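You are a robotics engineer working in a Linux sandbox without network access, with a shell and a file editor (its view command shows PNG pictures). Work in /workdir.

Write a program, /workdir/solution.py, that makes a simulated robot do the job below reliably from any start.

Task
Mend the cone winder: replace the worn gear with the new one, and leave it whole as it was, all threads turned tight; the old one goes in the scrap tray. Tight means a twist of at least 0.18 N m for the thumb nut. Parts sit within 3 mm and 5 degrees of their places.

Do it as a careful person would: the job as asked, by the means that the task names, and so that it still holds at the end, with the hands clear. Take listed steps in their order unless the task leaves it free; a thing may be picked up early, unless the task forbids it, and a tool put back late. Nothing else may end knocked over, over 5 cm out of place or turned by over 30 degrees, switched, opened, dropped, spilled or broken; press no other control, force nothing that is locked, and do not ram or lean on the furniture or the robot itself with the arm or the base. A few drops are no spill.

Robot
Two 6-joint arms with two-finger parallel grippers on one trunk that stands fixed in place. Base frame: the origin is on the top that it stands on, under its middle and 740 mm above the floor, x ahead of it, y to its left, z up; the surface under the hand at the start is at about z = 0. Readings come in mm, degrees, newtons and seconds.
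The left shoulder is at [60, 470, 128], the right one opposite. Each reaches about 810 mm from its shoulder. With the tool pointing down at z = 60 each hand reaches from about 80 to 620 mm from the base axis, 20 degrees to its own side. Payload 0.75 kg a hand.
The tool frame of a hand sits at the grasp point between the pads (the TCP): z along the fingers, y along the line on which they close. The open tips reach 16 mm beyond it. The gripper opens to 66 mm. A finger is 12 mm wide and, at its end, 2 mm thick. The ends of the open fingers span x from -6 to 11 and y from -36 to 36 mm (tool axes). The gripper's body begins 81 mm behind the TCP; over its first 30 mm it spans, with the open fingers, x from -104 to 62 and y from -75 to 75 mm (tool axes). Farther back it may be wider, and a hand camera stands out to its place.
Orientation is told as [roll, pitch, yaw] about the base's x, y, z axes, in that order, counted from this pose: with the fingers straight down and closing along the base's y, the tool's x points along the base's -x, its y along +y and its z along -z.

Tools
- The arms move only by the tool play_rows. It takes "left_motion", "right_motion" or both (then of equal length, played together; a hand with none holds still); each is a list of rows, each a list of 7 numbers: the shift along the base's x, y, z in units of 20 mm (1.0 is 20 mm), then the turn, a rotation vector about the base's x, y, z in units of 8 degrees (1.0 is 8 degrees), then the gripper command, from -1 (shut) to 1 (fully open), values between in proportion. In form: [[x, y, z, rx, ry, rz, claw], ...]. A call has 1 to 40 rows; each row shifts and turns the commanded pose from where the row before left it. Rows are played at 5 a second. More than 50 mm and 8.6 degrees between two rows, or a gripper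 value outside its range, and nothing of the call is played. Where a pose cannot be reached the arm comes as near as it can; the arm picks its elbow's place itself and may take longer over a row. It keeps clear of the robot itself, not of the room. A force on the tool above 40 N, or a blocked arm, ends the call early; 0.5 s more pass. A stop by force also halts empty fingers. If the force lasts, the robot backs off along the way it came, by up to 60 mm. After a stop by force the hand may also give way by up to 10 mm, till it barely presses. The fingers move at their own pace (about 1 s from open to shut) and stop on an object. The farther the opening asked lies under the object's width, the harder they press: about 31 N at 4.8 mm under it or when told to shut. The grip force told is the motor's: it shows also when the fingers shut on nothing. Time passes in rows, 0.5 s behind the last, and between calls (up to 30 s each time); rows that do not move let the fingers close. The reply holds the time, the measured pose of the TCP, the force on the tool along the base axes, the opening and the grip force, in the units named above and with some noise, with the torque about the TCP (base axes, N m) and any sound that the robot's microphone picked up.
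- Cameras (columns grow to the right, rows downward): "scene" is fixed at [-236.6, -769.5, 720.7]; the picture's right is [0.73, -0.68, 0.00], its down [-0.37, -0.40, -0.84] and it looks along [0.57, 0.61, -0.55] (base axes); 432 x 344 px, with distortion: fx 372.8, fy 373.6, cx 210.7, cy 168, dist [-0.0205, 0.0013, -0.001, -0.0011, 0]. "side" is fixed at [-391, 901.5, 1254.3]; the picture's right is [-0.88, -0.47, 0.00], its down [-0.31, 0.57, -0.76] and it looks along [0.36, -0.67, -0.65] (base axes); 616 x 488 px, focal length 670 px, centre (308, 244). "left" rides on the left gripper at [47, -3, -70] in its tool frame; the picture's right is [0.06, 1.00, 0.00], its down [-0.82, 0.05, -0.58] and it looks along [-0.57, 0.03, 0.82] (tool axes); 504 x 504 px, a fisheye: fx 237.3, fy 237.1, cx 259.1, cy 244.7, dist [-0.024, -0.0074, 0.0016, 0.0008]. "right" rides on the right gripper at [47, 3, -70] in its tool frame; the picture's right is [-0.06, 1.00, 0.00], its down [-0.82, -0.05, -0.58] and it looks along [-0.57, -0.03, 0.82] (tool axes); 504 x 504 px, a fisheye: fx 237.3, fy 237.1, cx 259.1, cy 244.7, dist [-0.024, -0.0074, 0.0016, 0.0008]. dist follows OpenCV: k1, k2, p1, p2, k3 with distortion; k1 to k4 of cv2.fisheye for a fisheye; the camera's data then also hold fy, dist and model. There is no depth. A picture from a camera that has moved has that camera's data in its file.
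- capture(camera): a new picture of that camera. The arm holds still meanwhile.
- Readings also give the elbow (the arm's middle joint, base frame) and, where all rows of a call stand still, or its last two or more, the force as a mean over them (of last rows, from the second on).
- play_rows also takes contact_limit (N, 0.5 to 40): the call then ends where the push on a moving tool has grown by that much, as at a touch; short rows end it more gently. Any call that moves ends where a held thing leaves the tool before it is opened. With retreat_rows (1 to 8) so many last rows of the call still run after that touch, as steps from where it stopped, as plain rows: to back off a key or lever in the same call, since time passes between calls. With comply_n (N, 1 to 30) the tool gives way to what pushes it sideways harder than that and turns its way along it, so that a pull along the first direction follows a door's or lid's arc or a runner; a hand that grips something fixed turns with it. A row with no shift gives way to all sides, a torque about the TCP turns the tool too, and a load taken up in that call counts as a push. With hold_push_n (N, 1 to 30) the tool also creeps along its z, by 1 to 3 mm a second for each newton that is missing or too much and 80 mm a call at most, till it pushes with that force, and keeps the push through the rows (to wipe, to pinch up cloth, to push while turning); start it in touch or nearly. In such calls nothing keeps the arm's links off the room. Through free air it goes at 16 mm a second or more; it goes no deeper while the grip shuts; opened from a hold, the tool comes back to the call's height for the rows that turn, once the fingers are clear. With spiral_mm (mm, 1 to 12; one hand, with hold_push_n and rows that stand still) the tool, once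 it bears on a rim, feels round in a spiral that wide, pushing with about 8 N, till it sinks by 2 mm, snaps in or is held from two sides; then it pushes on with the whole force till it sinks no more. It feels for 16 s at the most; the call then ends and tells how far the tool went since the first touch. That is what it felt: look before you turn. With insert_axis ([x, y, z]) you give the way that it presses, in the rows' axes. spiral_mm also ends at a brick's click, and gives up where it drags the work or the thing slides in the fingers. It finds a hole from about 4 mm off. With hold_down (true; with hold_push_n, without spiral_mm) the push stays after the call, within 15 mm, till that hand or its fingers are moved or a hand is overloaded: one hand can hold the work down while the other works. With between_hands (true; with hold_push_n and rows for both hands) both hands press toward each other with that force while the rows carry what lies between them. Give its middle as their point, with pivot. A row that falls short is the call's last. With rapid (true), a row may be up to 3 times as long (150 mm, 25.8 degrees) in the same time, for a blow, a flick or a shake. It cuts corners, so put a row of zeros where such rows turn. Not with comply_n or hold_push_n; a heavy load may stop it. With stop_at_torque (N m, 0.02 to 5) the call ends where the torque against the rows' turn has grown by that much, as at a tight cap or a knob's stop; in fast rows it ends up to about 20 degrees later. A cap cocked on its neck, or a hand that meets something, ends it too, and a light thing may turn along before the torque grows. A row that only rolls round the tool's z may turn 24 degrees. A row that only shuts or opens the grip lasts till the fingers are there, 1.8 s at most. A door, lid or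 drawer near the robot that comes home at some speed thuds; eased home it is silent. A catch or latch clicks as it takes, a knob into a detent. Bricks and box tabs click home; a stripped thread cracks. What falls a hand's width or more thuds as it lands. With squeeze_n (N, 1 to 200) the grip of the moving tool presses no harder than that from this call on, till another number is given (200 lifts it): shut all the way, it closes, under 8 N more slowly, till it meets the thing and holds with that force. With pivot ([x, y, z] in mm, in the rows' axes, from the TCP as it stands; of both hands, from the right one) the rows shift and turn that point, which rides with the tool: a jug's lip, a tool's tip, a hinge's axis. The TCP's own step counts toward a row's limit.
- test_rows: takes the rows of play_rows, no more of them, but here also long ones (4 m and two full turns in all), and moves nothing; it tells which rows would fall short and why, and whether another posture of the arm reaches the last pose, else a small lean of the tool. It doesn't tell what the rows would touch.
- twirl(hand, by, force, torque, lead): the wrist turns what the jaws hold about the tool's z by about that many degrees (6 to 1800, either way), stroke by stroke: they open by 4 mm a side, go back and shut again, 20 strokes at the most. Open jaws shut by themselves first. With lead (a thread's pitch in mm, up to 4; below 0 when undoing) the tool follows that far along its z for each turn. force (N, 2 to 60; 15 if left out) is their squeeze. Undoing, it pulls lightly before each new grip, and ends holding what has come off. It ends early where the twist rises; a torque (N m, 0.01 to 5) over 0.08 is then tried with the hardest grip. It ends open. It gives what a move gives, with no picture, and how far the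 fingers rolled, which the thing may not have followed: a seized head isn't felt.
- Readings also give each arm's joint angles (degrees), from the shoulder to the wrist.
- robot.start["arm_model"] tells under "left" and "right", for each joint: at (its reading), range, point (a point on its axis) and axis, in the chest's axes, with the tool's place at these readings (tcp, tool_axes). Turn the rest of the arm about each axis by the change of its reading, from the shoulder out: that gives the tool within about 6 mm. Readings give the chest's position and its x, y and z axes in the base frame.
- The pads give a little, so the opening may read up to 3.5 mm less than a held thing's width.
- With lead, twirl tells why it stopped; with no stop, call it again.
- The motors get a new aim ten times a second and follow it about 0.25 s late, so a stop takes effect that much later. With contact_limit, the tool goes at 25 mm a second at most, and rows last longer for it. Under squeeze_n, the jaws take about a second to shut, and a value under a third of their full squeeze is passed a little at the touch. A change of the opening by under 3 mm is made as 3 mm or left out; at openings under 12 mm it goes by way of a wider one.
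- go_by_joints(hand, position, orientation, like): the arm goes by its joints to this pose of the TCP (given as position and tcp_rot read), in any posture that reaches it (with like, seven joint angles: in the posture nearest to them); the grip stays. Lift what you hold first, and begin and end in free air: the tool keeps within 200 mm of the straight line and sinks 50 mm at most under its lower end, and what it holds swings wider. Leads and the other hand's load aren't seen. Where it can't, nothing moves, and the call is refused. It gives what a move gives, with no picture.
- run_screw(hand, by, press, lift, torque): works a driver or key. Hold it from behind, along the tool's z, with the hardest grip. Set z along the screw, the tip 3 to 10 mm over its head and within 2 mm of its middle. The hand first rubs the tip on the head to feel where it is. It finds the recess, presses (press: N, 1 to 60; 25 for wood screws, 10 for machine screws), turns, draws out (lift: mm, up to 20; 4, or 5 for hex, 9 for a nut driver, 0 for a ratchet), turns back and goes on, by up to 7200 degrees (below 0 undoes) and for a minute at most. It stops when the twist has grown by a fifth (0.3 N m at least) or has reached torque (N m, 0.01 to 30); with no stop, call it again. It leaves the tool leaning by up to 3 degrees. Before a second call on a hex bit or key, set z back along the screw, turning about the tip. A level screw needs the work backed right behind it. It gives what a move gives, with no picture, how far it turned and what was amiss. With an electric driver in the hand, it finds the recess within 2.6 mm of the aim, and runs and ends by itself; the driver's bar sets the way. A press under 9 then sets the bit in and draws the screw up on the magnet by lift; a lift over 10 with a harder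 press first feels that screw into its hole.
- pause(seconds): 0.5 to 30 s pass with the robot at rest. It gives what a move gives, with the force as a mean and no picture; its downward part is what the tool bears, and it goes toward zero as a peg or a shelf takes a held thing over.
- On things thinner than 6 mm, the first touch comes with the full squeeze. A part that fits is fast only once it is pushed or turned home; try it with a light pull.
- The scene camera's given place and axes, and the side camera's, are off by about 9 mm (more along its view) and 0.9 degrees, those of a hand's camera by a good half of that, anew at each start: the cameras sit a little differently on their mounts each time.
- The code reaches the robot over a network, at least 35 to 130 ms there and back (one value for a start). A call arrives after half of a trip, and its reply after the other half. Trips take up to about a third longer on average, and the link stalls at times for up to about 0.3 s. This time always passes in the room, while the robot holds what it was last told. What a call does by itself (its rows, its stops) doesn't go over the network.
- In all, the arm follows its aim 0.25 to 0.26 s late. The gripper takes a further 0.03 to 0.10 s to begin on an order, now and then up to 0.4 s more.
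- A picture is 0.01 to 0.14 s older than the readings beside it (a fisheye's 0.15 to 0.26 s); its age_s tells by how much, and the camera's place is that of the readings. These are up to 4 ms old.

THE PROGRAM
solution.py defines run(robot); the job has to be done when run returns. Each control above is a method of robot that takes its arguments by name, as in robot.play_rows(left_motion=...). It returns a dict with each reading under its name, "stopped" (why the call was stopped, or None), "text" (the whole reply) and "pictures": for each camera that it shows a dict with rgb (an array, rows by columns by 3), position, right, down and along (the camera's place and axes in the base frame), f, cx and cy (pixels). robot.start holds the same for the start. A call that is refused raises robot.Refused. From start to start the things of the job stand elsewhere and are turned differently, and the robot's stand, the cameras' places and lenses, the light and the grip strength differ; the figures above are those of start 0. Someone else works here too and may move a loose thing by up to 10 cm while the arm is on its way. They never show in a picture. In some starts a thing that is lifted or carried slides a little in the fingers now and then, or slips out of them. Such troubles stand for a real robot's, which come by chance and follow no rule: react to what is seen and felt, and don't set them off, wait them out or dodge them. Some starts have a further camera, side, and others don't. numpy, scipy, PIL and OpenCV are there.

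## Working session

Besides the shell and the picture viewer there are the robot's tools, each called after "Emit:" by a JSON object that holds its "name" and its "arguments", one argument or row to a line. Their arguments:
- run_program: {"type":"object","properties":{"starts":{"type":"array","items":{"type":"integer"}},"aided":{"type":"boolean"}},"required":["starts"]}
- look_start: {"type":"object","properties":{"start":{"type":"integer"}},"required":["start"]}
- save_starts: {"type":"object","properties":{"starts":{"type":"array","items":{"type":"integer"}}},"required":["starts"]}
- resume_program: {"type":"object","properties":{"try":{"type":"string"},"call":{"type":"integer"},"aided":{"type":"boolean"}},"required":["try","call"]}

Start 0 reads:
clock: 0.0
left_position: [345.9, 78.3, 227.3]
left_tcp_rot: [0.7, 0.5, -0.1]
left_force: [0.2, 0.3, 0.5]
left_moment: [-0.02, 0.0, -0.01]
left_width: 66.0
left_grasp_force: 0.1
left_joint angles: [53.9, 28.3, 0.0, 49.6, 0.0, 103.0, 53.8]
left_elbow: [175.0, 313.0, 364.1]
right_position: [313.3, -165.8, 227.4]
right_tcp_rot: [-0.7, 0.6, 0.0]
right_force: [0.0, 0.1, 0.4]
right_moment: [0.0, 0.03, 0.0]
right_width: 66.0
right_grasp_force: 0.2
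right_joint angles: [50.2, 7.7, 0.0, 80.4, 0.0, 92.8, 50.1]
right_elbow: [123.9, -393.9, 417.0]
chest position: [0.0, -0.0, 128.0]
chest axes: [[1.0, 0.0, 0.0], [0.0, 1.0, 0.0], [0.0, 0.0, 1.0]]
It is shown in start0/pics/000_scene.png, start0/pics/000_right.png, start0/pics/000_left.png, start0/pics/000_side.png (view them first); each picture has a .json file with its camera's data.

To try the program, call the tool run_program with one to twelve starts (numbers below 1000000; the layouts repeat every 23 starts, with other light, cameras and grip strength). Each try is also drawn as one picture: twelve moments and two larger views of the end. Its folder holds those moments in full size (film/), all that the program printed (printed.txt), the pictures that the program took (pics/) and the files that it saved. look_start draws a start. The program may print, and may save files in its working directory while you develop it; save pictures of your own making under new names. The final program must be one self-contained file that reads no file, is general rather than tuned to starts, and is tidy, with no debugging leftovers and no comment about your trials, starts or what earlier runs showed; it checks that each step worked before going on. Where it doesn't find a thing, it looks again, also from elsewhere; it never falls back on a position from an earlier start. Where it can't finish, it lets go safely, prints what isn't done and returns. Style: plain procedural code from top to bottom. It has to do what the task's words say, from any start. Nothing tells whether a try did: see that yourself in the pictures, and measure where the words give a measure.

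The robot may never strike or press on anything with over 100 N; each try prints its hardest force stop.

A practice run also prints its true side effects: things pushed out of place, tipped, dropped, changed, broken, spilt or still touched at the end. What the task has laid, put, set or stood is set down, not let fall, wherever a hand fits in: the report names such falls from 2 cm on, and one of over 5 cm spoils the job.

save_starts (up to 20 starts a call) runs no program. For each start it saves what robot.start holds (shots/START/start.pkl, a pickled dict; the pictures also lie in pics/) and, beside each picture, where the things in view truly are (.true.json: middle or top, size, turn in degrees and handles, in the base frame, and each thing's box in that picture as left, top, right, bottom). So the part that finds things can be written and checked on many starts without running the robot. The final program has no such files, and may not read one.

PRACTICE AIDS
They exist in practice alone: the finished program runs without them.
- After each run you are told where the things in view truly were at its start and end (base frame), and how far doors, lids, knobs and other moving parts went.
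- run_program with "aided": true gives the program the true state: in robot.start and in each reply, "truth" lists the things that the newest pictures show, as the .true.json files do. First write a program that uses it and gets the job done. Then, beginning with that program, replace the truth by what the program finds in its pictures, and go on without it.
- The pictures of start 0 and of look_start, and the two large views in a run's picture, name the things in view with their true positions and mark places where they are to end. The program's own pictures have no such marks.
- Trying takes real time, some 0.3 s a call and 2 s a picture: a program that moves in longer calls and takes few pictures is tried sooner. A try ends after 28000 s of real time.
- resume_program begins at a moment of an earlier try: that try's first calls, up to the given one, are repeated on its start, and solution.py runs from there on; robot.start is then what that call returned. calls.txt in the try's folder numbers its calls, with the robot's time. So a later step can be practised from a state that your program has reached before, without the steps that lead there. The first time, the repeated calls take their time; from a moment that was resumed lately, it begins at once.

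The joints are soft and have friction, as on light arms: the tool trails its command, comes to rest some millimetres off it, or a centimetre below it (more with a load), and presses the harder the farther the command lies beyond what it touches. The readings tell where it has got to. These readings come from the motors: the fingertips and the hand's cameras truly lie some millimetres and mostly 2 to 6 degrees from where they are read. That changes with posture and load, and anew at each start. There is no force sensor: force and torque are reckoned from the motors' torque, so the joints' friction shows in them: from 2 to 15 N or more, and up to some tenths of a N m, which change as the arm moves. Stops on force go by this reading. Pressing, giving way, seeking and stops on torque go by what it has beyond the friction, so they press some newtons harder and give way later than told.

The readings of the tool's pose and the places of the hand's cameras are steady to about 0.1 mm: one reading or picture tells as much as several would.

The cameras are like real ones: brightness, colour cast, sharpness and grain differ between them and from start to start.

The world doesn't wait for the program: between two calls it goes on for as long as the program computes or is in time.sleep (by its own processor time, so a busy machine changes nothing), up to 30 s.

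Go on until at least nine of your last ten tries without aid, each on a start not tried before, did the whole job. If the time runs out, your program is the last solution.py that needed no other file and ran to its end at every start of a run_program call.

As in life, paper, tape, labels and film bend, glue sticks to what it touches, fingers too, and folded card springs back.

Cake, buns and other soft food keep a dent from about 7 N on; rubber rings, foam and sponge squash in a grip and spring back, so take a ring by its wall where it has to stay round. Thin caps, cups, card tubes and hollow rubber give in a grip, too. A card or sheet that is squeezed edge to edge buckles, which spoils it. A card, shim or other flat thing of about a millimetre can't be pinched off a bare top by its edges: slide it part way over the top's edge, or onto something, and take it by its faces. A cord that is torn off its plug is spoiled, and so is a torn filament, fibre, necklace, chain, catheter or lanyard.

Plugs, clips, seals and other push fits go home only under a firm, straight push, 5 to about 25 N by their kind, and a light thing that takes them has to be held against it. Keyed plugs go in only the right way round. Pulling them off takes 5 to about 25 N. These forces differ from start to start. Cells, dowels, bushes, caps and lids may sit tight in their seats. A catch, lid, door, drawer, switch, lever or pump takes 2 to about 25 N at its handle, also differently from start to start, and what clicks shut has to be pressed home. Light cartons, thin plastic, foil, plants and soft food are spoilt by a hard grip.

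```bash
cd /workdir; ls -laR . | head -50; cat start0/pics/*.json; nproc; free -g; python3 -c "import cv2, numpy, scipy; print(cv2.__version__, numpy.__version__, scipy.__version__)"; pip list 2>/dev/null
```

```text
.:
total 16
drwxr-xr-x  4 agent agent 4096 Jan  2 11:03 .
drwxr-xr-x 22 root  root  4096 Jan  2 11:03 ..
drwxr-xr-x  2 agent agent 4096 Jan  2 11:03 pics
drwxr-xr-x  3 agent agent 4096 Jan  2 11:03 start0

./pics:
total 8
drwxr-xr-x 2 agent agent 4096 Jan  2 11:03 .
drwxr-xr-x 4 agent agent 4096 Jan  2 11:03 ..

./start0:
total 12
drwxr-xr-x 3 agent agent 4096 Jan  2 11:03 .
drwxr-xr-x 4 agent agent 4096 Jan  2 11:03 ..
drwxr-xr-x 2 agent agent 4096 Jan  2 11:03 pics

./start0/pics:
total 1452
drwxr-xr-x 2 agent agent   4096 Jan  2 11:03 .
drwxr-xr-x 3 agent agent   4096 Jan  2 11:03 ..
-rw-r--r-- 1 agent agent    270 Jan  1  1970 000_left.json
-rw-r--r-- 1 agent agent 306980 Jan  1  1970 000_left.png
-rw-r--r-- 1 agent agent    273 Jan  1  1970 000_right.json
-rw-r--r-- 1 agent agent 347995 Jan  1  1970 000_right.png
-rw-r--r-- 1 agent agent    274 Jan  1  1970 000_scene.json
-rw-r--r-- 1 agent agent 243523 Jan  1  1970 000_scene.png
-rw-r--r-- 1 agent agent    198 Jan  1  1970 000_side.json
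-rw-r--r-- 1 agent agent 561127 Jan  1  1970 000_side.png
{"position": [299.6, 74.4, 297.9], "right": [-0.0586, 0.9982, 0.0131], "down": [0.8214, 0.0408, 0.5689], "along": [0.5673, 0.0441, -0.8223], "f": 237.3, "cx": 259.1, "cy": 244.7, "fy": 237.1, "dist": [-0.024, -0.0074, 0.0016, 0.0008], "model": "fisheye", "age_s": 0.235}{"position": [266.8, -162.0, 297.6], "right": [0.0594, 0.9982, -0.0121], "down": [0.8222, -0.042, 0.5676], "along": [0.5661, -0.0437, -0.8232], "f": 237.3, "cx": 259.1, "cy": 244.7, "fy": 237.1, "dist": [-0.024, -0.0074, 0.0016, 0.0008], "model": "fisheye", "age_s": 0.157}{"position": [-236.6, -769.5, 720.7], "right": [0.735, -0.6781, 0.0], "down": [-0.3718, -0.403, -0.8363], "along": [0.5671, 0.6147, -0.5483], "f": 372.8, "cx": 210.7, "cy": 168.0, "fy": 373.6, "dist": [-0.0205, 0.0013, -0.001, -0.0011, 0], "model": "radial", "age_s": 0.094}{"position": [-391.0, 901.5, 1254.3], "right": [-0.8807, -0.4736, 0.0], "down": [-0.3084, 0.5736, -0.7589], "along": [0.3594, -0.6684, -0.6512], "f": 670.4, "cx": 308.0, "cy": 244.0, "age_s": 0.086}2
               total        used        free      shared  buff/cache   available
Mem:               3           0           3           0           0           3
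Swap:              0           0           0
4.12.0 2.3.5 1.16.1
```

View /workdir/start0/pics/000_scene.png

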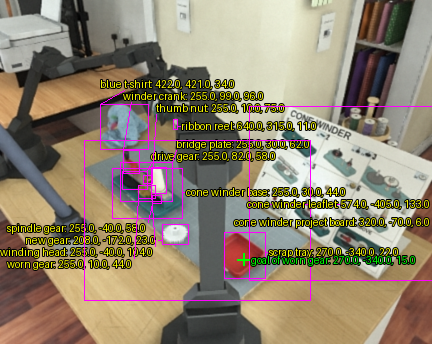

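View /workdir/start0/pics/000_right.png

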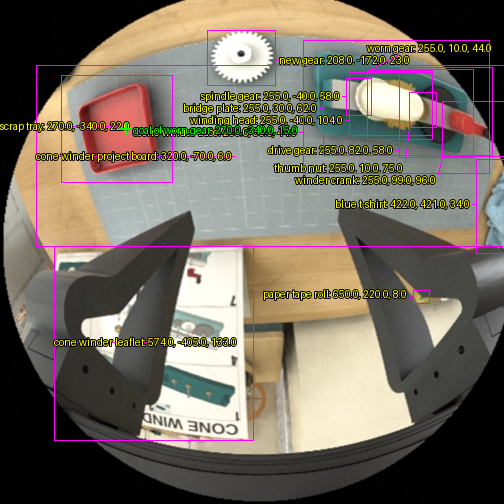

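View /workdir/start0/pics/000_left.png

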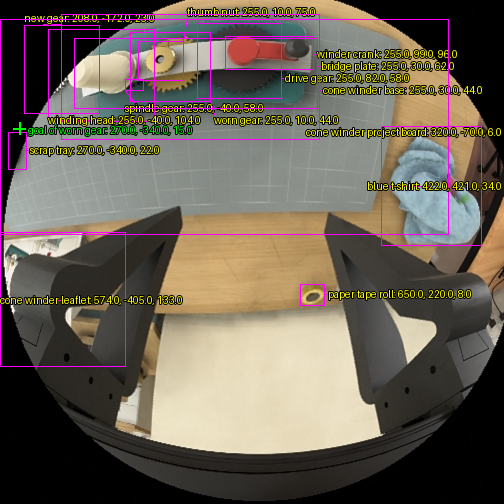

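View /workdir/start0/pics/000_side.png

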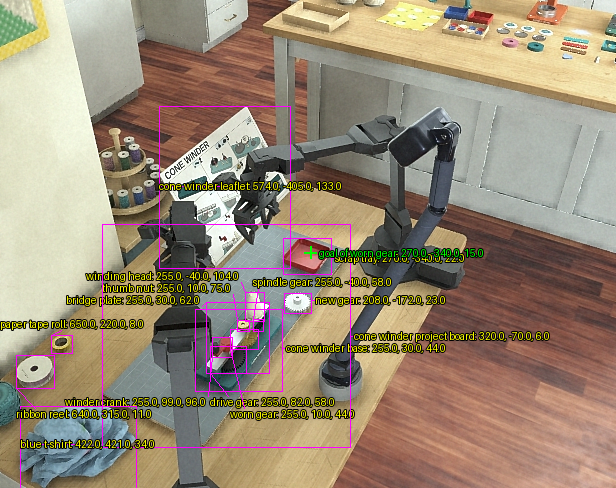

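Emit:
{"name": "save_starts", "arguments": {
  "starts": [0,1,2,3,4,5,6,7,8,9,10,11]
}}

```text
shots/0: start.pkl, pics/000_scene.true.json, pics/000_right.true.json, pics/000_left.true.json, pics/000_side.true.json
shots/1: start.pkl, pics/000_scene.true.json, pics/000_right.true.json, pics/000_left.true.json, pics/000_side.true.json
shots/2: start.pkl, pics/000_scene.true.json, pics/000_right.true.json, pics/000_left.true.json, pics/000_side.true.json
shots/3: start.pkl, pics/000_scene.true.json, pics/000_right.true.json, pics/000_left.true.json, pics/000_side.true.json
shots/4: start.pkl, pics/000_scene.true.json, pics/000_right.true.json, pics/000_left.true.json, pics/000_side.true.json
shots/5: start.pkl, pics/000_scene.true.json, pics/000_right.true.json, pics/000_left.true.json, pics/000_side.true.json
shots/6: start.pkl, pics/000_scene.true.json, pics/000_right.true.json, pics/000_left.true.json, pics/000_side.true.json
shots/7: start.pkl, pics/000_scene.true.json, pics/000_right.true.json, pics/000_left.true.json, pics/000_side.true.json
shots/8: start.pkl, pics/000_scene.true.json, pics/000_right.true.json, pics/000_left.true.json, pics/000_side.true.json
shots/9: start.pkl, pics/000_scene.true.json, pics/000_right.true.json, pics/000_left.true.json, pics/000_side.true.json
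shots/10: start.pkl, pics/000_scene.true.json, pics/000_right.true.json, pics/000_left.true.json, pics/000_side.true.json
shots/11: start.pkl, pics/000_scene.true.json, pics/000_right.true.json, pics/000_left.true.json, pics/000_side.true.json
```

Emit:
{"name": "save_starts", "arguments": {
  "starts": [12,13,14,15,16,17,18,19,20,21,22,23,24,25]
}}

```text
shots/12: start.pkl, pics/000_scene.true.json, pics/000_right.true.json, pics/000_left.true.json, pics/000_side.true.json
shots/13: start.pkl, pics/000_scene.true.json, pics/000_right.true.json, pics/000_left.true.json, pics/000_side.true.json
shots/14: start.pkl, pics/000_scene.true.json, pics/000_right.true.json, pics/000_left.true.json, pics/000_side.true.json
shots/15: start.pkl, pics/000_scene.true.json, pics/000_right.true.json, pics/000_left.true.json, pics/000_side.true.json
shots/16: start.pkl, pics/000_scene.true.json, pics/000_right.true.json, pics/000_left.true.json, pics/000_side.true.json
shots/17: start.pkl, pics/000_scene.true.json, pics/000_right.true.json, pics/000_left.true.json, pics/000_side.true.json
shots/18: start.pkl, pics/000_scene.true.json, pics/000_right.true.json, pics/000_left.true.json, pics/000_side.true.json
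shots/19: start.pkl, pics/000_scene.true.json, pics/000_right.true.json, pics/000_left.true.json, pics/000_side.true.json
shots/20: start.pkl, pics/000_scene.true.json, pics/000_right.true.json, pics/000_left.true.json, pics/000_side.true.json
shots/21: start.pkl, pics/000_scene.true.json, pics/000_right.true.json, pics/000_left.true.json, pics/000_side.true.json
shots/22: start.pkl, pics/000_scene.true.json, pics/000_right.true.json, pics/000_left.true.json, pics/000_side.true.json
shots/23: start.pkl, pics/000_scene.true.json, pics/000_right.true.json, pics/000_left.true.json, pics/000_side.true.json
shots/24: start.pkl, pics/000_scene.true.json, pics/000_right.true.json, pics/000_left.true.json, pics/000_side.true.json
shots/25: start.pkl, pics/000_scene.true.json, pics/000_right.true.json, pics/000_left.true.json, pics/000_side.true.json
```

```bash
cd /workdir; ls -la shots/0 shots/0/pics; cat shots/0/pics/000_side.true.json; python3 -c "
import pickle
s=pickle.load(open('shots/0/start.pkl','rb'))
for k,v in s.items():
    if k!='pictures': print(k,':',v)
for k,v in s['pictures'].items(): print(k,{a:(b if a!='rgb' else b.shape) for a,b in v.items()})
"
```

```text
shots/0:
total 2824
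drwxr-xr-x  3 agent agent    4096 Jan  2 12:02 .
drwxr-xr-x 28 agent agent    4096 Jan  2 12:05 ..
drwxr-xr-x  2 agent agent    4096 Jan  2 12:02 pics
-rw-r--r--  1 agent agent 2876999 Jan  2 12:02 start.pkl

shots/0/pics:
total 1448
drwxr-xr-x 2 agent agent   4096 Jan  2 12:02 .
drwxr-xr-x 3 agent agent   4096 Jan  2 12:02 ..
-rw-r--r-- 1 agent agent    270 Jan  1  1970 000_left.json
-rw-r--r-- 1 agent agent 301882 Jan  1  1970 000_left.png
-rw-r--r-- 1 agent agent   2783 Jan  1  1970 000_left.true.json
-rw-r--r-- 1 agent agent    273 Jan  1  1970 000_right.json
-rw-r--r-- 1 agent agent 341218 Jan  1  1970 000_right.png
-rw-r--r-- 1 agent agent   2795 Jan  1  1970 000_right.true.json
-rw-r--r-- 1 agent agent    274 Jan  1  1970 000_scene.json
-rw-r--r-- 1 agent agent 230219 Jan  1  1970 000_scene.png
-rw-r--r-- 1 agent agent   2808 Jan  1  1970 000_scene.true.json
-rw-r--r-- 1 agent agent    198 Jan  1  1970 000_side.json
-rw-r--r-- 1 agent agent 559298 Jan  1  1970 000_side.png
-rw-r--r-- 1 agent agent   2833 Jan  1  1970 000_side.true.json
{"time_s": 0.0, "things": [{"name": "drive gear", "centre": [255.0, 82.0, 58.0], "size": [79.0, 79.0, 52.0], "yaw": -90.0, "tilt": 0, "foot_top_z": [32.0, 84.0], "box": [210, 346, 246, 373]}, {"name": "spindle gear", "centre": [255.0, -40.0, 58.0], "size": [35.0, 35.0, 52.0], "yaw": -90.0, "tilt": 0, "foot_top_z": [32.0, 84.0], "box": [253, 319, 263, 331]}, {"name": "new gear", "centre": [208.0, -172.0, 23.0], "size": [63.0, 63.0, 24.0], "yaw": -121.0, "tilt": 0, "foot_top_z": [11.0, 35.0], "box": [284, 293, 311, 313]}, {"name": "bridge plate", "centre": [255.0, 30.0, 62.0], "size": [232.0, 30.0, 10.0], "yaw": -90.0, "tilt": 0, "foot_top_z": [57.0, 67.0], "box": [206, 302, 269, 373]}, {"name": "thumb nut", "centre": [255.0, 10.0, 75.0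], "size": [27.0, 27.0, 16.0], "yaw": -90.0, "tilt": 0, "foot_top_z": [67.0, 83.0], "box": [237, 320, 249, 331]}, {"name": "winding head", "centre": [255.0, -40.0, 104.0], "size": [46.0, 46.0, 70.0], "yaw": -90.0, "tilt": 0, "foot_top_z": [69.0, 139.0], "box": [245, 292, 264, 321]}, {"name": "winder crank", "centre": [255.0, 99.0, 96.0], "size": [60.0, 26.0, 54.0], "yaw": -90.0, "tilt": 0, "foot_top_z": [69.0, 123.0], "box": [212, 337, 232, 357]}, {"name": "worn gear", "centre": [255.0, 10.0, 44.0], "size": [63.0, 63.0, 24.0], "yaw": -84.0, "tilt": 0, "foot_top_z": [32.0, 56.0], "box": [230, 329, 258, 349]}, {"name": "scrap tray", "top": [270.0, -340.0, 15.0], "size": [96.0, 96.0], "yaw": -90.0}, {"name": "cone winder base", "centre": [255.0, 30.0, 44.0], "size": [244.0, 104.0, 67.0], "yaw": -90.0, "tilt": 0, "foot_top_z": [11.0, 78.0], "box": [195, 309, 282, 391]}, {"name": "cone winder project board", "centre": [320.0, -70.0, 6.0], "size": [720.0, 280.0, 11.0], "yaw": -90.0, "tilt": 0, "foot_top_z": [0.0, 11.0], "box": [102, 224, 350, 447]}, {"name": "scrap tray", "centre": [270.0, -340.0, 22.0], "size": [105.0, 105.0, 22.0], "yaw": -90.0, "tilt": 0, "foot_top_z": [11.0, 33.0], "box": [283, 238, 331, 274]}, {"name": "cone winder leaflet", "centre": [574.0, -405.0, 133.0], "size": [420.0, 193.0, 265.0], "yaw": -90.0, "tilt": 0, "foot_top_z": [0.0, 265.0], "box": [159, 106, 290, 268]}, {"name": "paper tape roll", "centre": [650.0, 220.0, 8.0], "size": [46.0, 46.0, 15.0], "yaw": -90.0, "tilt": 0, "foot_top_z": [0.0, 15.0], "box": [51, 335, 72, 353]}, {"name": "blue t-shirt", "centre": [422.0, 421.0, 34.0], "corners": [[446.0, 523.0, 2.0], [319.0, 346.0, 6.0], [402.0, 314.0, 13.0], [531.0, 411.0, 9.0]], "top_z": 120.0, "own_corners": [[422.0, 352.0, 2.0], [422.0, 409.0, 1.0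], [516.0, 450.0, 1.0], [340.0, 362.0, 5.0]], "lies_open": 0.21, "neck": [427.0, 512.0, 2.0], "box": [20, 406, 136, 488]}, {"name": "ribbon reel", "centre": [640.0, 315.0, 11.0], "size": [80.0, 80.0, 22.0], "yaw": -20.0, "tilt": 0, "foot_top_z": [0.0, 22.0], "box": [16, 355, 54, 388]}]}stopped : None
text : clock: 0.0
left_position: [345.9, 78.3, 227.3]
left_tcp_rot: [0.7, 0.5, -0.1]
left_force: [0.2, 0.3, 0.5]
left_moment: [-0.02, 0.0, -0.01]
left_width: 66.0
left_grasp_force: 0.1
left_joint angles: [53.9, 28.3, 0.0, 49.6, 0.0, 103.0, 53.8]
left_elbow: [175.0, 313.0, 364.1]
right_position: [313.3, -165.8, 227.4]
right_tcp_rot: [-0.7, 0.6, 0.0]
right_force: [0.0, 0.1, 0.4]
right_moment: [0.0, 0.03, 0.0]
right_width: 66.0
right_grasp_force: 0.2
right_joint angles: [50.2, 7.7, 0.0, 80.4, 0.0, 92.8, 50.1]
right_elbow: [123.9, -393.9, 417.0]
chest position: [0.0, -0.0, 128.0]
chest axes: [[1.0, 0.0, 0.0], [0.0, 1.0, 0.0], [0.0, 0.0, 1.0]]
clock : 0.0
left_position : [345.9, 78.3, 227.3]
left_tcp_rot : [0.7, 0.5, -0.1]
left_force : [0.2, 0.3, 0.5]
left_moment : [-0.02, 0.0, -0.01]
left_width : 66.0
left_grasp_force : 0.1
left_joint angles : [53.9, 28.3, 0.0, 49.6, 0.0, 103.0, 53.8]
left_elbow : [175.0, 313.0, 364.1]
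right_position : [313.3, -165.8, 227.4]
right_tcp_rot : [-0.7, 0.6, 0.0]
right_force : [0.0, 0.1, 0.4]
right_moment : [0.0, 0.03, 0.0]
right_width : 66.0
right_grasp_force : 0.2
right_joint angles : [50.2, 7.7, 0.0, 80.4, 0.0, 92.8, 50.1]
right_elbow : [123.9, -393.9, 417.0]
chest position : [0.0, -0.0, 128.0]
chest axes : [[1.0, 0.0, 0.0], [0.0, 1.0, 0.0], [0.0, 0.0, 1.0]]
arm_model : {'left': {'at': [53.88, 28.3, 0.01, 49.59, 0.02, 103.0, 53.77], 'range': [[-175.0, 175.0], [-104.0, 70.0], [0.0, 0.0], [2.0, 178.0], [-175.0, 175.0], [-105.0, 126.0], [-175.0, 175.0]], 'point': [[60.0, 470.0, -48.0], [60.0, 470.0, 0.0], [60.0, 470.0, 0.0], [174.8, 312.8, 235.9], [290.0, 154.8, 277.9], [347.7, 75.8, 298.9], [346.7, 77.1, 194.1]], 'axis': [[0.0, 0.0, -1.0], [0.8077, 0.5895, 0.0], [0.0, 0.0, 0.0], [0.8077, 0.5895, 0.0], [-0.5764, 0.7898, -0.2098], [0.8078, 0.5895, -0.0004], [0.0094, -0.0123, 0.9999]], 'slides': [False, False, False, False, False, False, False], 'tcp': [345.9, 78.3, 99.2], 'tool_axes': [[-1.0, 0.0012, 0.0086], [0.0013, 0.9999, 0.0123], [-0.0086, 0.0123, -0.9999]]}, 'right': {'at': [50.21, 7.71, 0.0, 80.44, 0.04, 92.77, 50.14], 'range': [[-175.0, 175.0], [-104.0, 70.0], [0.0, 0.0], [2.0, 178.0], [-175.0, 175.0], [-105.0, 126.0], [-175.0, 175.0]], 'point': [[60.0, -470.0, -48.0], [60.0, -470.0, 0.0], [60.0, -470.0, 0.0], [123.5, -393.7, 289.3], [251.4, -240.1, 295.8], [315.4, -163.3, 299.1], [314.3, -164.6, 194.3]], 'axis': [[0.0, 0.0, 1.0], [-0.7684, 0.6399, 0.0], [0.0, 0.0, 0.0], [-0.7684, 0.6399, 0.0], [0.6396, 0.768, 0.0324], [-0.7684, 0.6399, 0.0007], [-0.0108, -0.0118, -0.9999]], 'slides': [False, False, False, False, False, False, False], 'tcp': [313.3, -165.7, 99.4], 'tool_axes': [[-1.0, -0.0005, 0.01], [-0.0006, 0.9999, -0.0118], [-0.01, -0.0118, -0.9999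]]}}
scene {'position': array([-236.6, -769.5,  720.7]), 'right': array([ 0.735 , -0.6781,  0.    ]), 'down': array([-0.3718, -0.403 , -0.8363]), 'along': array([ 0.5671,  0.6147, -0.5483]), 'f': 372.8, 'cx': 210.7, 'cy': 168.0, 'fy': 373.6, 'dist': array([-0.0205,  0.0013, -0.001 , -0.0011,  0.    ]), 'model': 'radial', 'age_s': 0.094, 'rgb': (344, 432, 3)}
right {'position': array([ 266.8, -162. ,  297.6]), 'right': array([ 0.0594,  0.9982, -0.0121]), 'down': array([ 0.8222, -0.042 ,  0.5676]), 'along': array([ 0.5661, -0.0437, -0.8232]), 'f': 237.3, 'cx': 259.1, 'cy': 244.7, 'fy': 237.1, 'dist': array([-0.024 , -0.0074,  0.0016,  0.0008]), 'model': 'fisheye', 'age_s': 0.157, 'rgb': (504, 504, 3)}
left {'position': array([299.6,  74.4, 297.9]), 'right': array([-0.0586,  0.9982,  0.0131]), 'down': array([0.8214, 0.0408, 0.5689]), 'along': array([ 0.5673,  0.0441, -0.8223]), 'f': 237.3, 'cx': 259.1, 'cy': 244.7, 'fy': 237.1, 'dist': array([-0.024 , -0.0074,  0.0016,  0.0008]), 'model': 'fisheye', 'age_s': 0.235, 'rgb': (504, 504, 3)}
side {'position': array([-391. ,  901.5, 1254.3]), 'right': array([-0.8807, -0.4736,  0.    ]), 'down': array([-0.3084,  0.5736, -0.7589]), 'along': array([ 0.3594, -0.6684, -0.6512]), 'f': 670.4, 'cx': 308.0, 'cy': 244.0, 'age_s': 0.086, 'rgb': (488, 616, 3)}
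```

```bash
cd /workdir; mkdir -p dev v; cat > dev/mont.py <<'E'
import sys,cv2,numpy as np
def mont(files,out,cols,scale=1.0,crop=None,label=True):
    ims=[]
    for f in files:
        im=cv2.imread(f) if isinstance(f,str) else f
        if crop: im=im[crop[1]:crop[3],crop[0]:crop[2]]
        im=cv2.resize(im,None,fx=scale,fy=scale,interpolation=cv2.INTER_CUBIC if scale>1 else cv2.INTER_AREA)
        if label and isinstance(f,str): cv2.putText(im,'/'.join(f.split('/')[-3:]).replace('pics/',''),(3,14),0,0.45,(0,255,255),1)
        ims.append(im)
    h=max(i.shape[0] for i in ims);w=max(i.shape[1] for i in ims)
    rows=(len(ims)+cols-1)//cols
    M=np.zeros((rows*h,cols*w,3),np.uint8)
    for k,i in enumerate(ims): M[k//cols*h:k//cols*h+i.shape[0],k%cols*w:k%cols*w+i.shape[1]]=i
    cv2.imwrite(out,M)
if __name__=='__main__':
    out=sys.argv[1];cols=int(sys.argv[2]);sc=float(sys.argv[3]);a=sys.argv[4:]
    crop=None
    if ',' in a[0]: crop=[int(x) for x in a[0].split(',')];a=a[1:]
    mont(a,out,cols,sc,crop)
E
python3 dev/mont.py v/a.png 1 3 0,0,504,170 shots/0/pics/000_left.png shots/0/pics/000_right.png
python3 dev/mont.py v/b.png 1 4 80,80,432,300 shots/0/pics/000_scene.png
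python3 - <<'E'
import json,glob,pickle
for s in range(26):
    T={}
    for f in glob.glob(f'shots/{s}/pics/*.true.json'):
        for t in json.load(open(f))['things']:
            if 'centre' in t: T[t['name']]=t
    st=pickle.load(open(f'shots/{s}/start.pkl','rb'))
    print(s,list(st['pictures']),st['left_position'],st['right_position'],st['chest position'],st['arm_model']['left']['point'][1])
    for n in T:
        if s<3 or n in ('cone winder base','new gear','scrap tray','winder crank','cone winder project board','cone winder leaflet','worn gear','thumb nut'):
            print('   ',n,T[n]['centre'],T[n].get('size'),T[n].get('yaw'))
E
```

```text
0 ['scene', 'right', 'left', 'side'] [345.9, 78.3, 227.3] [313.3, -165.8, 227.4] [0.0, -0.0, 128.0] [60.0, 470.0, 0.0]
    drive gear [255.0, 82.0, 58.0] [79.0, 79.0, 52.0] -90.0
    spindle gear [255.0, -40.0, 58.0] [35.0, 35.0, 52.0] -90.0
    new gear [208.0, -172.0, 23.0] [63.0, 63.0, 24.0] -121.0
    bridge plate [255.0, 30.0, 62.0] [232.0, 30.0, 10.0] -90.0
    thumb nut [255.0, 10.0, 75.0] [27.0, 27.0, 16.0] -90.0
    winding head [255.0, -40.0, 104.0] [46.0, 46.0, 70.0] -90.0
    winder crank [255.0, 99.0, 96.0] [60.0, 26.0, 54.0] -90.0
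    worn gear [255.0, 10.0, 44.0] [63.0, 63.0, 24.0] -84.0
    cone winder base [255.0, 30.0, 44.0] [244.0, 104.0, 67.0] -90.0
    cone winder project board [320.0, -70.0, 6.0] [720.0, 280.0, 11.0] -90.0
    scrap tray [270.0, -340.0, 22.0] [105.0, 105.0, 22.0] -90.0
    cone winder leaflet [574.0, -405.0, 133.0] [420.0, 193.0, 265.0] -90.0
    paper tape roll [650.0, 220.0, 8.0] [46.0, 46.0, 15.0] -90.0
    blue t-shirt [422.0, 421.0, 34.0] None None
    ribbon reel [640.0, 315.0, 11.0] [80.0, 80.0, 22.0] -20.0
1 ['scene', 'right', 'left', 'side'] [341.2, 95.1, 228.1] [343.0, -240.0, 254.5] [0.2, 0.1, 128.1] [60.0, 470.0, 0.0]
    drive gear [255.0, 82.0, 58.0] [79.0, 79.0, 52.0] -90.0
    spindle gear [255.0, -40.0, 58.0] [35.0, 35.0, 52.0] -90.0
    new gear [161.0, -240.0, 19.0] [63.0, 63.0, 24.0] -94.0
    bridge plate [255.0, 30.0, 62.0] [232.0, 30.0, 10.0] -90.0
    thumb nut [255.0, 10.0, 75.0] [27.0, 27.0, 16.0] -90.0
    winding head [255.0, -40.0, 104.0] [46.0, 46.0, 70.0] -90.0
    winder crank [255.0, 99.0, 96.0] [60.0, 26.0, 54.0] -90.0
    worn gear [255.0, 10.0, 44.0] [63.0, 63.0, 24.0] -84.0
    cone winder base [255.0, 30.0, 44.0] [244.0, 104.0, 67.0] -90.0
    scrap tray [270.0, -340.0, 22.0] [105.0, 105.0, 22.0] -90.0
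    cone winder project board [320.0, -70.0, 6.0] [720.0, 280.0, 11.0] -90.0
    cone winder leaflet [580.0, -402.0, 133.0] [420.0, 193.0, 265.0] -91.0
    blue t-shirt [422.0, 421.0, 34.0] None None
    paper tape roll [650.0, 220.0, 8.0] [46.0, 46.0, 15.0] -90.0
    ribbon reel [640.0, 315.0, 11.0] [80.0, 80.0, 22.0] -20.0
2 ['scene', 'right', 'left', 'side'] [277.0, 88.6, 281.0] [350.6, -227.8, 228.5] [-0.1, -0.0, 128.2] [60.0, 470.0, 0.0]
    drive gear [255.0, 82.0, 58.0] [79.0, 79.0, 52.0] -90.0
    spindle gear [255.0, -40.0, 58.0] [35.0, 35.0, 52.0] -90.0
    new gear [234.0, -227.0, 23.0] [63.0, 63.0, 24.0] 104.0
    bridge plate [255.0, 30.0, 62.0] [232.0, 30.0, 10.0] -90.0
    thumb nut [255.0, 10.0, 75.0] [27.0, 27.0, 16.0] -90.0
    winding head [255.0, -40.0, 104.0] [46.0, 46.0, 70.0] -90.0
    winder crank [255.0, 99.0, 96.0] [60.0, 26.0, 54.0] -90.0
    worn gear [255.0, 10.0, 44.0] [63.0, 63.0, 24.0] -84.0
    scrap tray [270.0, -340.0, 22.0] [105.0, 105.0, 22.0] -90.0
    cone winder base [255.0, 30.0, 44.0] [244.0, 104.0, 67.0] -90.0
    cone winder project board [320.0, -70.0, 6.0] [720.0, 280.0, 11.0] -90.0
    cone winder leaflet [584.0, -412.0, 133.0] [420.0, 193.0, 265.0] -90.0
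    blue t-shirt [422.0, 421.0, 34.0] None None
3 ['scene', 'right', 'left', 'side'] [349.4, 58.9, 227.1] [287.9, -207.5, 284.0] [0.1, 0.0, 128.0] [60.0, 470.0, 0.0]
    new gear [148.0, -176.0, 17.0] [63.0, 63.0, 24.0] 3.0
    thumb nut [255.0, 10.0, 75.0] [27.0, 27.0, 16.0] -90.0
    winder crank [255.0, 99.0, 96.0] [60.0, 26.0, 54.0] -90.0
    worn gear [255.0, 10.0, 44.0] [63.0, 63.0, 24.0] -84.0
    cone winder base [255.0, 30.0, 44.0] [244.0, 104.0, 67.0] -90.0
    cone winder project board [320.0, -70.0, 6.0] [720.0, 280.0, 11.0] -90.0
    scrap tray [270.0, -340.0, 22.0] [105.0, 105.0, 22.0] -90.0
    cone winder leaflet [585.0, -390.0, 133.0] [420.0, 193.0, 265.0] -90.0
4 ['scene', 'right', 'left', 'side'] [287.9, 39.2, 260.0] [297.3, -194.1, 299.9] [-0.1, 0.2, 128.1] [60.0, 470.0, 0.0]
    new gear [186.0, -207.0, 23.0] [63.0, 63.0, 24.0] 177.0
    thumb nut [255.0, 10.0, 75.0] [27.0, 27.0, 16.0] -90.0
    winder crank [255.0, 99.0, 96.0] [60.0, 26.0, 54.0] -90.0
    worn gear [255.0, 10.0, 44.0] [63.0, 63.0, 24.0] -84.0
    cone winder base [255.0, 30.0, 44.0] [244.0, 104.0, 67.0] -90.0
    cone winder project board [320.0, -70.0, 6.0] [720.0, 280.0, 11.0] -90.0
    scrap tray [270.0, -340.0, 22.0] [105.0, 105.0, 22.0] -90.0
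    cone winder leaflet [586.0, -409.0, 133.0] [420.0, 193.0, 265.0] -89.0
5 ['scene', 'right', 'left', 'side'] [340.4, 99.9, 255.7] [282.4, -214.0, 302.2] [-0.0, -0.3, 127.8] [60.0, 470.0, 0.0]
    new gear [240.0, -200.0, 23.0] [63.0, 63.0, 24.0] -90.0
    thumb nut [255.0, 10.0, 75.0] [27.0, 27.0, 16.0] -90.0
    winder crank [255.0, 99.0, 96.0] [60.0, 26.0, 54.0] -90.0
    worn gear [255.0, 10.0, 44.0] [63.0, 63.0, 24.0] -84.0
    cone winder base [255.0, 30.0, 44.0] [244.0, 104.0, 67.0] -90.0
    cone winder project board [320.0, -70.0, 6.0] [720.0, 280.0, 11.0] -90.0
    scrap tray [270.0, -340.0, 22.0] [105.0, 105.0, 22.0] -90.0
    cone winder leaflet [577.0, -378.0, 133.0] [420.0, 193.0, 265.0] -89.0
6 ['scene', 'right', 'left', 'side'] [334.3, 119.1, 228.3] [360.1, -213.2, 228.2] [0.0, 0.2, 128.0] [60.0, 470.0, 0.0]
    new gear [174.0, -173.0, 22.0] [63.0, 63.0, 24.0] -114.0
    thumb nut [255.0, 10.0, 75.0] [27.0, 27.0, 16.0] -90.0
    winder crank [255.0, 99.0, 96.0] [60.0, 26.0, 54.0] -90.0
    worn gear [255.0, 10.0, 44.0] [63.0, 63.0, 24.0] -84.0
    scrap tray [304.0, -251.0, 22.0] [105.0, 105.0, 22.0] 172.0
    cone winder base [255.0, 30.0, 44.0] [244.0, 104.0, 67.0] -90.0
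    cone winder project board [320.0, -70.0, 6.0] [720.0, 280.0, 11.0] -90.0
    cone winder leaflet [581.0, -390.0, 133.0] [420.0, 193.0, 265.0] -92.0
7 ['scene', 'right', 'left', 'side'] [347.4, 69.2, 226.5] [309.2, -172.9, 266.3] [0.1, -0.0, 128.2] [60.0, 470.0, 0.0]
    new gear [168.0, -217.0, 20.0] [63.0, 63.0, 24.0] -3.0
    thumb nut [255.0, 10.0, 75.0] [27.0, 27.0, 16.0] -90.0
    winder crank [255.0, 99.0, 96.0] [60.0, 26.0, 54.0] -90.0
    worn gear [255.0, 10.0, 44.0] [63.0, 63.0, 24.0] -84.0
    cone winder base [255.0, 30.0, 44.0] [244.0, 104.0, 67.0] -90.0
    scrap tray [304.0, -225.0, 22.0] [105.0, 105.0, 22.0] -173.0
    cone winder project board [320.0, -70.0, 6.0] [720.0, 280.0, 11.0] -90.0
    cone winder leaflet [578.0, -417.0, 133.0] [420.0, 193.0, 265.0] -90.0
8 ['scene', 'right', 'left', 'side'] [283.1, 65.2, 264.8] [361.5, -210.2, 227.5] [-0.0, 0.0, 128.1] [60.0, 470.0, 0.0]
    new gear [171.0, -212.0, 21.0] [63.0, 63.0, 24.0] 118.0
    thumb nut [255.0, 10.0, 75.0] [27.0, 27.0, 16.0] -90.0
    winder crank [255.0, 99.0, 96.0] [60.0, 26.0, 54.0] -90.0
    worn gear [255.0, 10.0, 44.0] [63.0, 63.0, 24.0] -84.0
    cone winder base [255.0, 30.0, 44.0] [244.0, 104.0, 67.0] -90.0
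    scrap tray [270.0, -340.0, 22.0] [105.0, 105.0, 22.0] -90.0
    cone winder project board [320.0, -70.0, 6.0] [720.0, 280.0, 11.0] -90.0
    cone winder leaflet [589.0, -390.0, 133.0] [420.0, 193.0, 265.0] -90.0
9 ['scene', 'right', 'left', 'side'] [303.4, 183.1, 276.8] [341.9, -92.8, 227.2] [0.0, -0.1, 128.0] [60.0, 470.0, 0.0]
    new gear [138.0, -124.0, 23.0] [63.0, 63.0, 24.0] 19.0
    thumb nut [205.0, 60.0, 75.0] [27.0, 27.0, 16.0] -90.0
    winder crank [205.0, 149.0, 96.0] [60.0, 26.0, 54.0] -90.0
    worn gear [205.0, 60.0, 44.0] [63.0, 63.0, 24.0] -84.0
    cone winder project board [270.0, -20.0, 6.0] [720.0, 280.0, 11.0] -90.0
    cone winder base [205.0, 80.0, 44.0] [244.0, 104.0, 67.0] -90.0
    scrap tray [220.0, -290.0, 22.0] [105.0, 105.0, 22.0] -90.0
    cone winder leaflet [531.0, -393.0, 133.0] [420.0, 193.0, 265.0] -89.0
10 ['scene', 'right', 'left', 'side'] [341.0, 98.6, 264.8] [359.9, -213.5, 228.9] [0.1, -0.0, 127.9] [60.0, 470.0, 0.0]
    new gear [145.0, -168.0, 12.0] [63.0, 63.0, 24.0] -125.0
    thumb nut [255.0, 10.0, 75.0] [27.0, 27.0, 16.0] -90.0
    winder crank [255.0, 99.0, 96.0] [60.0, 26.0, 54.0] -90.0
    worn gear [255.0, 10.0, 44.0] [63.0, 63.0, 24.0] -84.0
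    scrap tray [270.0, -340.0, 22.0] [105.0, 105.0, 22.0] -90.0
    cone winder base [255.0, 30.0, 44.0] [244.0, 104.0, 67.0] -90.0
    cone winder project board [320.0, -70.0, 6.0] [720.0, 280.0, 11.0] -90.0
    cone winder leaflet [585.0, -390.0, 133.0] [420.0, 193.0, 265.0] -90.0
11 ['scene', 'right', 'left', 'side'] [352.8, 35.1, 226.3] [378.6, -302.9, 252.8] [0.1, 0.2, 127.9] [60.0, 470.0, 0.0]
    new gear [155.0, -245.0, 18.0] [63.0, 63.0, 24.0] -80.0
    thumb nut [255.0, 10.0, 75.0] [27.0, 27.0, 16.0] -90.0
    winder crank [255.0, 99.0, 96.0] [60.0, 26.0, 54.0] -90.0
    worn gear [255.0, 10.0, 44.0] [63.0, 63.0, 24.0] -84.0
    cone winder base [255.0, 30.0, 44.0] [244.0, 104.0, 67.0] -90.0
    cone winder project board [320.0, -70.0, 6.0] [720.0, 280.0, 11.0] -90.0
    scrap tray [270.0, -340.0, 22.0] [105.0, 105.0, 22.0] -90.0
    cone winder leaflet [577.0, -378.0, 133.0] [420.0, 193.0, 265.0] -89.0
12 ['scene', 'right', 'left', 'side'] [286.4, 48.7, 268.1] [333.5, -253.1, 283.3] [0.2, -0.1, 127.9] [60.0, 470.0, 0.0]
    new gear [210.0, -172.0, 23.0] [63.0, 63.0, 24.0] -22.0
    thumb nut [255.0, 10.0, 75.0] [27.0, 27.0, 16.0] -90.0
    winder crank [255.0, 99.0, 96.0] [60.0, 26.0, 54.0] -90.0
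    worn gear [255.0, 10.0, 44.0] [63.0, 63.0, 24.0] -84.0
    cone winder base [255.0, 30.0, 44.0] [244.0, 104.0, 67.0] -90.0
    scrap tray [270.0, -340.0, 22.0] [105.0, 105.0, 22.0] -90.0
    cone winder project board [320.0, -70.0, 6.0] [720.0, 280.0, 11.0] -90.0
    cone winder leaflet [575.0, -397.0, 133.0] [420.0, 193.0, 265.0] -89.0
13 ['scene', 'right', 'left', 'side'] [317.8, 157.6, 255.1] [332.9, -120.9, 247.9] [-0.0, 0.1, 128.0] [60.0, 470.0, 0.0]
    new gear [168.0, -166.0, 23.0] [63.0, 63.0, 24.0] -54.0
    thumb nut [205.0, 60.0, 75.0] [27.0, 27.0, 16.0] -90.0
    winder crank [205.0, 149.0, 96.0] [60.0, 26.0, 54.0] -90.0
    worn gear [205.0, 60.0, 44.0] [63.0, 63.0, 24.0] -84.0
    cone winder base [205.0, 80.0, 44.0] [244.0, 104.0, 67.0] -90.0
    cone winder project board [270.0, -20.0, 6.0] [720.0, 280.0, 11.0] -90.0
    scrap tray [220.0, -290.0, 22.0] [105.0, 105.0, 22.0] -90.0
    cone winder leaflet [531.0, -382.0, 133.0] [420.0, 193.0, 265.0] -90.0
14 ['scene', 'right', 'left', 'side'] [338.1, 107.1, 227.3] [278.6, -219.5, 298.8] [-0.1, -0.1, 127.9] [60.0, 470.0, 0.0]
    new gear [175.0, -182.0, 22.0] [63.0, 63.0, 24.0] 102.0
    thumb nut [255.0, 10.0, 75.0] [27.0, 27.0, 16.0] -90.0
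    winder crank [255.0, 99.0, 96.0] [60.0, 26.0, 54.0] -90.0
    worn gear [255.0, 10.0, 44.0] [63.0, 63.0, 24.0] -84.0
    cone winder base [255.0, 30.0, 44.0] [244.0, 104.0, 67.0] -90.0
    cone winder project board [320.0, -70.0, 6.0] [720.0, 280.0, 11.0] -90.0
    scrap tray [270.0, -340.0, 22.0] [105.0, 105.0, 22.0] -90.0
    cone winder leaflet [585.0, -379.0, 133.0] [420.0, 193.0, 265.0] -89.0
15 ['scene', 'right', 'left', 'side'] [340.0, 102.2, 226.8] [363.3, -208.1, 227.8] [0.2, -0.1, 127.8] [60.0, 470.0, 0.0]
    new gear [221.0, -198.0, 23.0] [63.0, 63.0, 24.0] 28.0
    thumb nut [255.0, 10.0, 75.0] [27.0, 27.0, 16.0] -90.0
    winder crank [255.0, 99.0, 96.0] [60.0, 26.0, 54.0] -90.0
    worn gear [255.0, 10.0, 44.0] [63.0, 63.0, 24.0] -84.0
    cone winder base [255.0, 30.0, 44.0] [244.0, 104.0, 67.0] -90.0
    scrap tray [270.0, -340.0, 22.0] [105.0, 105.0, 22.0] -90.0
    cone winder project board [320.0, -70.0, 6.0] [720.0, 280.0, 11.0] -90.0
    cone winder leaflet [585.0, -415.0, 133.0] [420.0, 193.0, 265.0] -91.0
16 ['scene', 'right', 'left', 'side'] [333.8, 118.9, 227.4] [312.4, -165.5, 227.9] [-0.1, 0.1, 128.0] [60.0, 470.0, 0.0]
    new gear [148.0, -218.0, 12.0] [63.0, 63.0, 24.0] 83.0
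    thumb nut [255.0, 10.0, 75.0] [27.0, 27.0, 16.0] -90.0
    winder crank [255.0, 99.0, 96.0] [60.0, 26.0, 54.0] -90.0
    worn gear [255.0, 10.0, 44.0] [63.0, 63.0, 24.0] -84.0
    scrap tray [286.0, -243.0, 22.0] [105.0, 105.0, 22.0] -116.0
    cone winder base [255.0, 30.0, 44.0] [244.0, 104.0, 67.0] -90.0
    cone winder project board [320.0, -70.0, 6.0] [720.0, 280.0, 11.0] -90.0
    cone winder leaflet [582.0, -388.0, 133.0] [420.0, 193.0, 265.0] -87.0
17 ['scene', 'right', 'left', 'side'] [342.8, 90.8, 227.4] [410.0, -282.2, 227.9] [0.1, 0.1, 128.1] [60.0, 470.0, 0.0]
    new gear [147.0, -233.0, 17.0] [63.0, 63.0, 24.0] -123.0
    thumb nut [255.0, 10.0, 75.0] [27.0, 27.0, 16.0] -90.0
    winder crank [255.0, 99.0, 96.0] [60.0, 26.0, 54.0] -90.0
    worn gear [255.0, 10.0, 44.0] [63.0, 63.0, 24.0] -84.0
    cone winder base [255.0, 30.0, 44.0] [244.0, 104.0, 67.0] -90.0
    cone winder leaflet [571.0, -388.0, 133.0] [420.0, 193.0, 265.0] -90.0
    scrap tray [270.0, -340.0, 22.0] [105.0, 105.0, 22.0] -90.0
    cone winder project board [320.0, -70.0, 6.0] [720.0, 280.0, 11.0] -90.0
18 ['scene', 'right', 'left', 'side'] [346.0, 74.2, 227.4] [363.3, -207.2, 228.2] [-0.1, 0.0, 128.0] [60.0, 470.0, 0.0]
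    new gear [233.0, -226.0, 23.0] [63.0, 63.0, 24.0] 59.0
    thumb nut [255.0, 10.0, 75.0] [27.0, 27.0, 16.0] -90.0
    winder crank [255.0, 99.0, 96.0] [60.0, 26.0, 54.0] -90.0
    worn gear [255.0, 10.0, 44.0] [63.0, 63.0, 24.0] -84.0
    cone winder base [255.0, 30.0, 44.0] [244.0, 104.0, 67.0] -90.0
    cone winder project board [320.0, -70.0, 6.0] [720.0, 280.0, 11.0] -90.0
    scrap tray [270.0, -340.0, 22.0] [105.0, 105.0, 22.0] -90.0
    cone winder leaflet [583.0, -390.0, 133.0] [420.0, 193.0, 265.0] -92.0
19 ['scene', 'right', 'left', 'side'] [349.3, 60.1, 226.5] [351.1, -227.6, 229.1] [0.1, 0.0, 127.9] [60.0, 470.0, 0.0]
    new gear [169.0, -183.0, 20.0] [63.0, 63.0, 24.0] 26.0
    thumb nut [255.0, 10.0, 75.0] [27.0, 27.0, 16.0] -90.0
    winder crank [255.0, 99.0, 96.0] [60.0, 26.0, 54.0] -90.0
    worn gear [255.0, 10.0, 44.0] [63.0, 63.0, 24.0] -84.0
    cone winder base [255.0, 30.0, 44.0] [244.0, 104.0, 67.0] -90.0
    scrap tray [270.0, -340.0, 22.0] [105.0, 105.0, 22.0] -90.0
    cone winder project board [320.0, -70.0, 6.0] [720.0, 280.0, 11.0] -90.0
    cone winder leaflet [585.0, -390.0, 133.0] [420.0, 193.0, 265.0] -90.0
20 ['scene', 'right', 'left', 'side'] [347.9, 68.1, 226.8] [347.0, -233.9, 229.0] [0.1, 0.0, 128.1] [60.0, 470.0, 0.0]
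    new gear [158.0, -232.0, 18.0] [63.0, 63.0, 24.0] -126.0
    thumb nut [255.0, 10.0, 75.0] [27.0, 27.0, 16.0] -90.0
    winder crank [255.0, 99.0, 96.0] [60.0, 26.0, 54.0] -90.0
    worn gear [255.0, 10.0, 44.0] [63.0, 63.0, 24.0] -84.0
    cone winder base [255.0, 30.0, 44.0] [244.0, 104.0, 67.0] -90.0
    scrap tray [270.0, -340.0, 22.0] [105.0, 105.0, 22.0] -90.0
    cone winder project board [320.0, -70.0, 6.0] [720.0, 280.0, 11.0] -90.0
    cone winder leaflet [581.0, -376.0, 133.0] [420.0, 193.0, 265.0] -91.0
21 ['scene', 'right', 'left', 'side'] [337.6, 108.6, 249.3] [343.7, -238.7, 228.7] [0.1, 0.0, 128.1] [60.0, 470.0, 0.0]
    new gear [207.0, -186.0, 23.0] [63.0, 63.0, 24.0] -54.0
    thumb nut [255.0, 10.0, 75.0] [27.0, 27.0, 16.0] -90.0
    winder crank [255.0, 99.0, 96.0] [60.0, 26.0, 54.0] -90.0
    worn gear [255.0, 10.0, 44.0] [63.0, 63.0, 24.0] -84.0
    scrap tray [270.0, -340.0, 22.0] [105.0, 105.0, 22.0] -90.0
    cone winder base [255.0, 30.0, 44.0] [244.0, 104.0, 67.0] -90.0
    cone winder project board [320.0, -70.0, 6.0] [720.0, 280.0, 11.0] -90.0
    cone winder leaflet [585.0, -390.0, 133.0] [420.0, 193.0, 265.0] -90.0
22 ['scene', 'right', 'left', 'side'] [274.3, 95.9, 285.2] [363.7, -207.5, 227.4] [-0.0, 0.0, 127.9] [60.0, 470.0, 0.0]
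    new gear [150.0, -220.0, 18.0] [63.0, 63.0, 24.0] 100.0
    thumb nut [255.0, 10.0, 75.0] [27.0, 27.0, 16.0] -90.0
    winder crank [255.0, 99.0, 96.0] [60.0, 26.0, 54.0] -90.0
    worn gear [255.0, 10.0, 44.0] [63.0, 63.0, 24.0] -84.0
    scrap tray [276.0, -259.0, 22.0] [105.0, 105.0, 22.0] -93.0
    cone winder project board [320.0, -70.0, 6.0] [720.0, 280.0, 11.0] -90.0
    cone winder base [255.0, 30.0, 44.0] [244.0, 104.0, 67.0] -90.0
    cone winder leaflet [585.0, -390.0, 133.0] [420.0, 193.0, 265.0] -90.0
23 ['scene', 'right', 'left', 'side'] [284.0, 62.5, 272.1] [356.2, -219.5, 227.7] [0.1, 0.1, 128.0] [60.0, 470.0, 0.0]
    new gear [208.0, -172.0, 23.0] [63.0, 63.0, 24.0] -121.0
    thumb nut [255.0, 10.0, 75.0] [27.0, 27.0, 16.0] -90.0
    winder crank [255.0, 99.0, 96.0] [60.0, 26.0, 54.0] -90.0
    worn gear [255.0, 10.0, 44.0] [63.0, 63.0, 24.0] -84.0
    cone winder base [255.0, 30.0, 44.0] [244.0, 104.0, 67.0] -90.0
    scrap tray [270.0, -340.0, 22.0] [105.0, 105.0, 22.0] -90.0
    cone winder project board [320.0, -70.0, 6.0] [720.0, 280.0, 11.0] -90.0
    cone winder leaflet [574.0, -405.0, 133.0] [420.0, 193.0, 265.0] -90.0
24 ['scene', 'right', 'left', 'side'] [352.3, 36.8, 227.2] [350.6, -295.4, 294.2] [-0.0, -0.1, 128.0] [60.0, 470.0, 0.0]
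    new gear [161.0, -240.0, 19.0] [63.0, 63.0, 24.0] -94.0
    thumb nut [255.0, 10.0, 75.0] [27.0, 27.0, 16.0] -90.0
    winder crank [255.0, 99.0, 96.0] [60.0, 26.0, 54.0] -90.0
    worn gear [255.0, 10.0, 44.0] [63.0, 63.0, 24.0] -84.0
    cone winder base [255.0, 30.0, 44.0] [244.0, 104.0, 67.0] -90.0
    cone winder project board [320.0, -70.0, 6.0] [720.0, 280.0, 11.0] -90.0
    scrap tray [270.0, -340.0, 22.0] [105.0, 105.0, 22.0] -90.0
    cone winder leaflet [580.0, -402.0, 133.0] [420.0, 193.0, 265.0] -91.0
25 ['scene', 'right', 'left', 'side'] [340.2, 99.8, 227.2] [359.2, -213.8, 228.2] [-0.1, 0.1, 128.2] [60.0, 470.0, 0.0]
    new gear [234.0, -227.0, 23.0] [63.0, 63.0, 24.0] 104.0
    thumb nut [255.0, 10.0, 75.0] [27.0, 27.0, 16.0] -90.0
    winder crank [255.0, 99.0, 96.0] [60.0, 26.0, 54.0] -90.0
    worn gear [255.0, 10.0, 44.0] [63.0, 63.0, 24.0] -84.0
    cone winder base [255.0, 30.0, 44.0] [244.0, 104.0, 67.0] -90.0
    scrap tray [270.0, -340.0, 22.0] [105.0, 105.0, 22.0] -90.0
    cone winder project board [320.0, -70.0, 6.0] [720.0, 280.0, 11.0] -90.0
    cone winder leaflet [584.0, -412.0, 133.0] [420.0, 193.0, 265.0] -90.0
```

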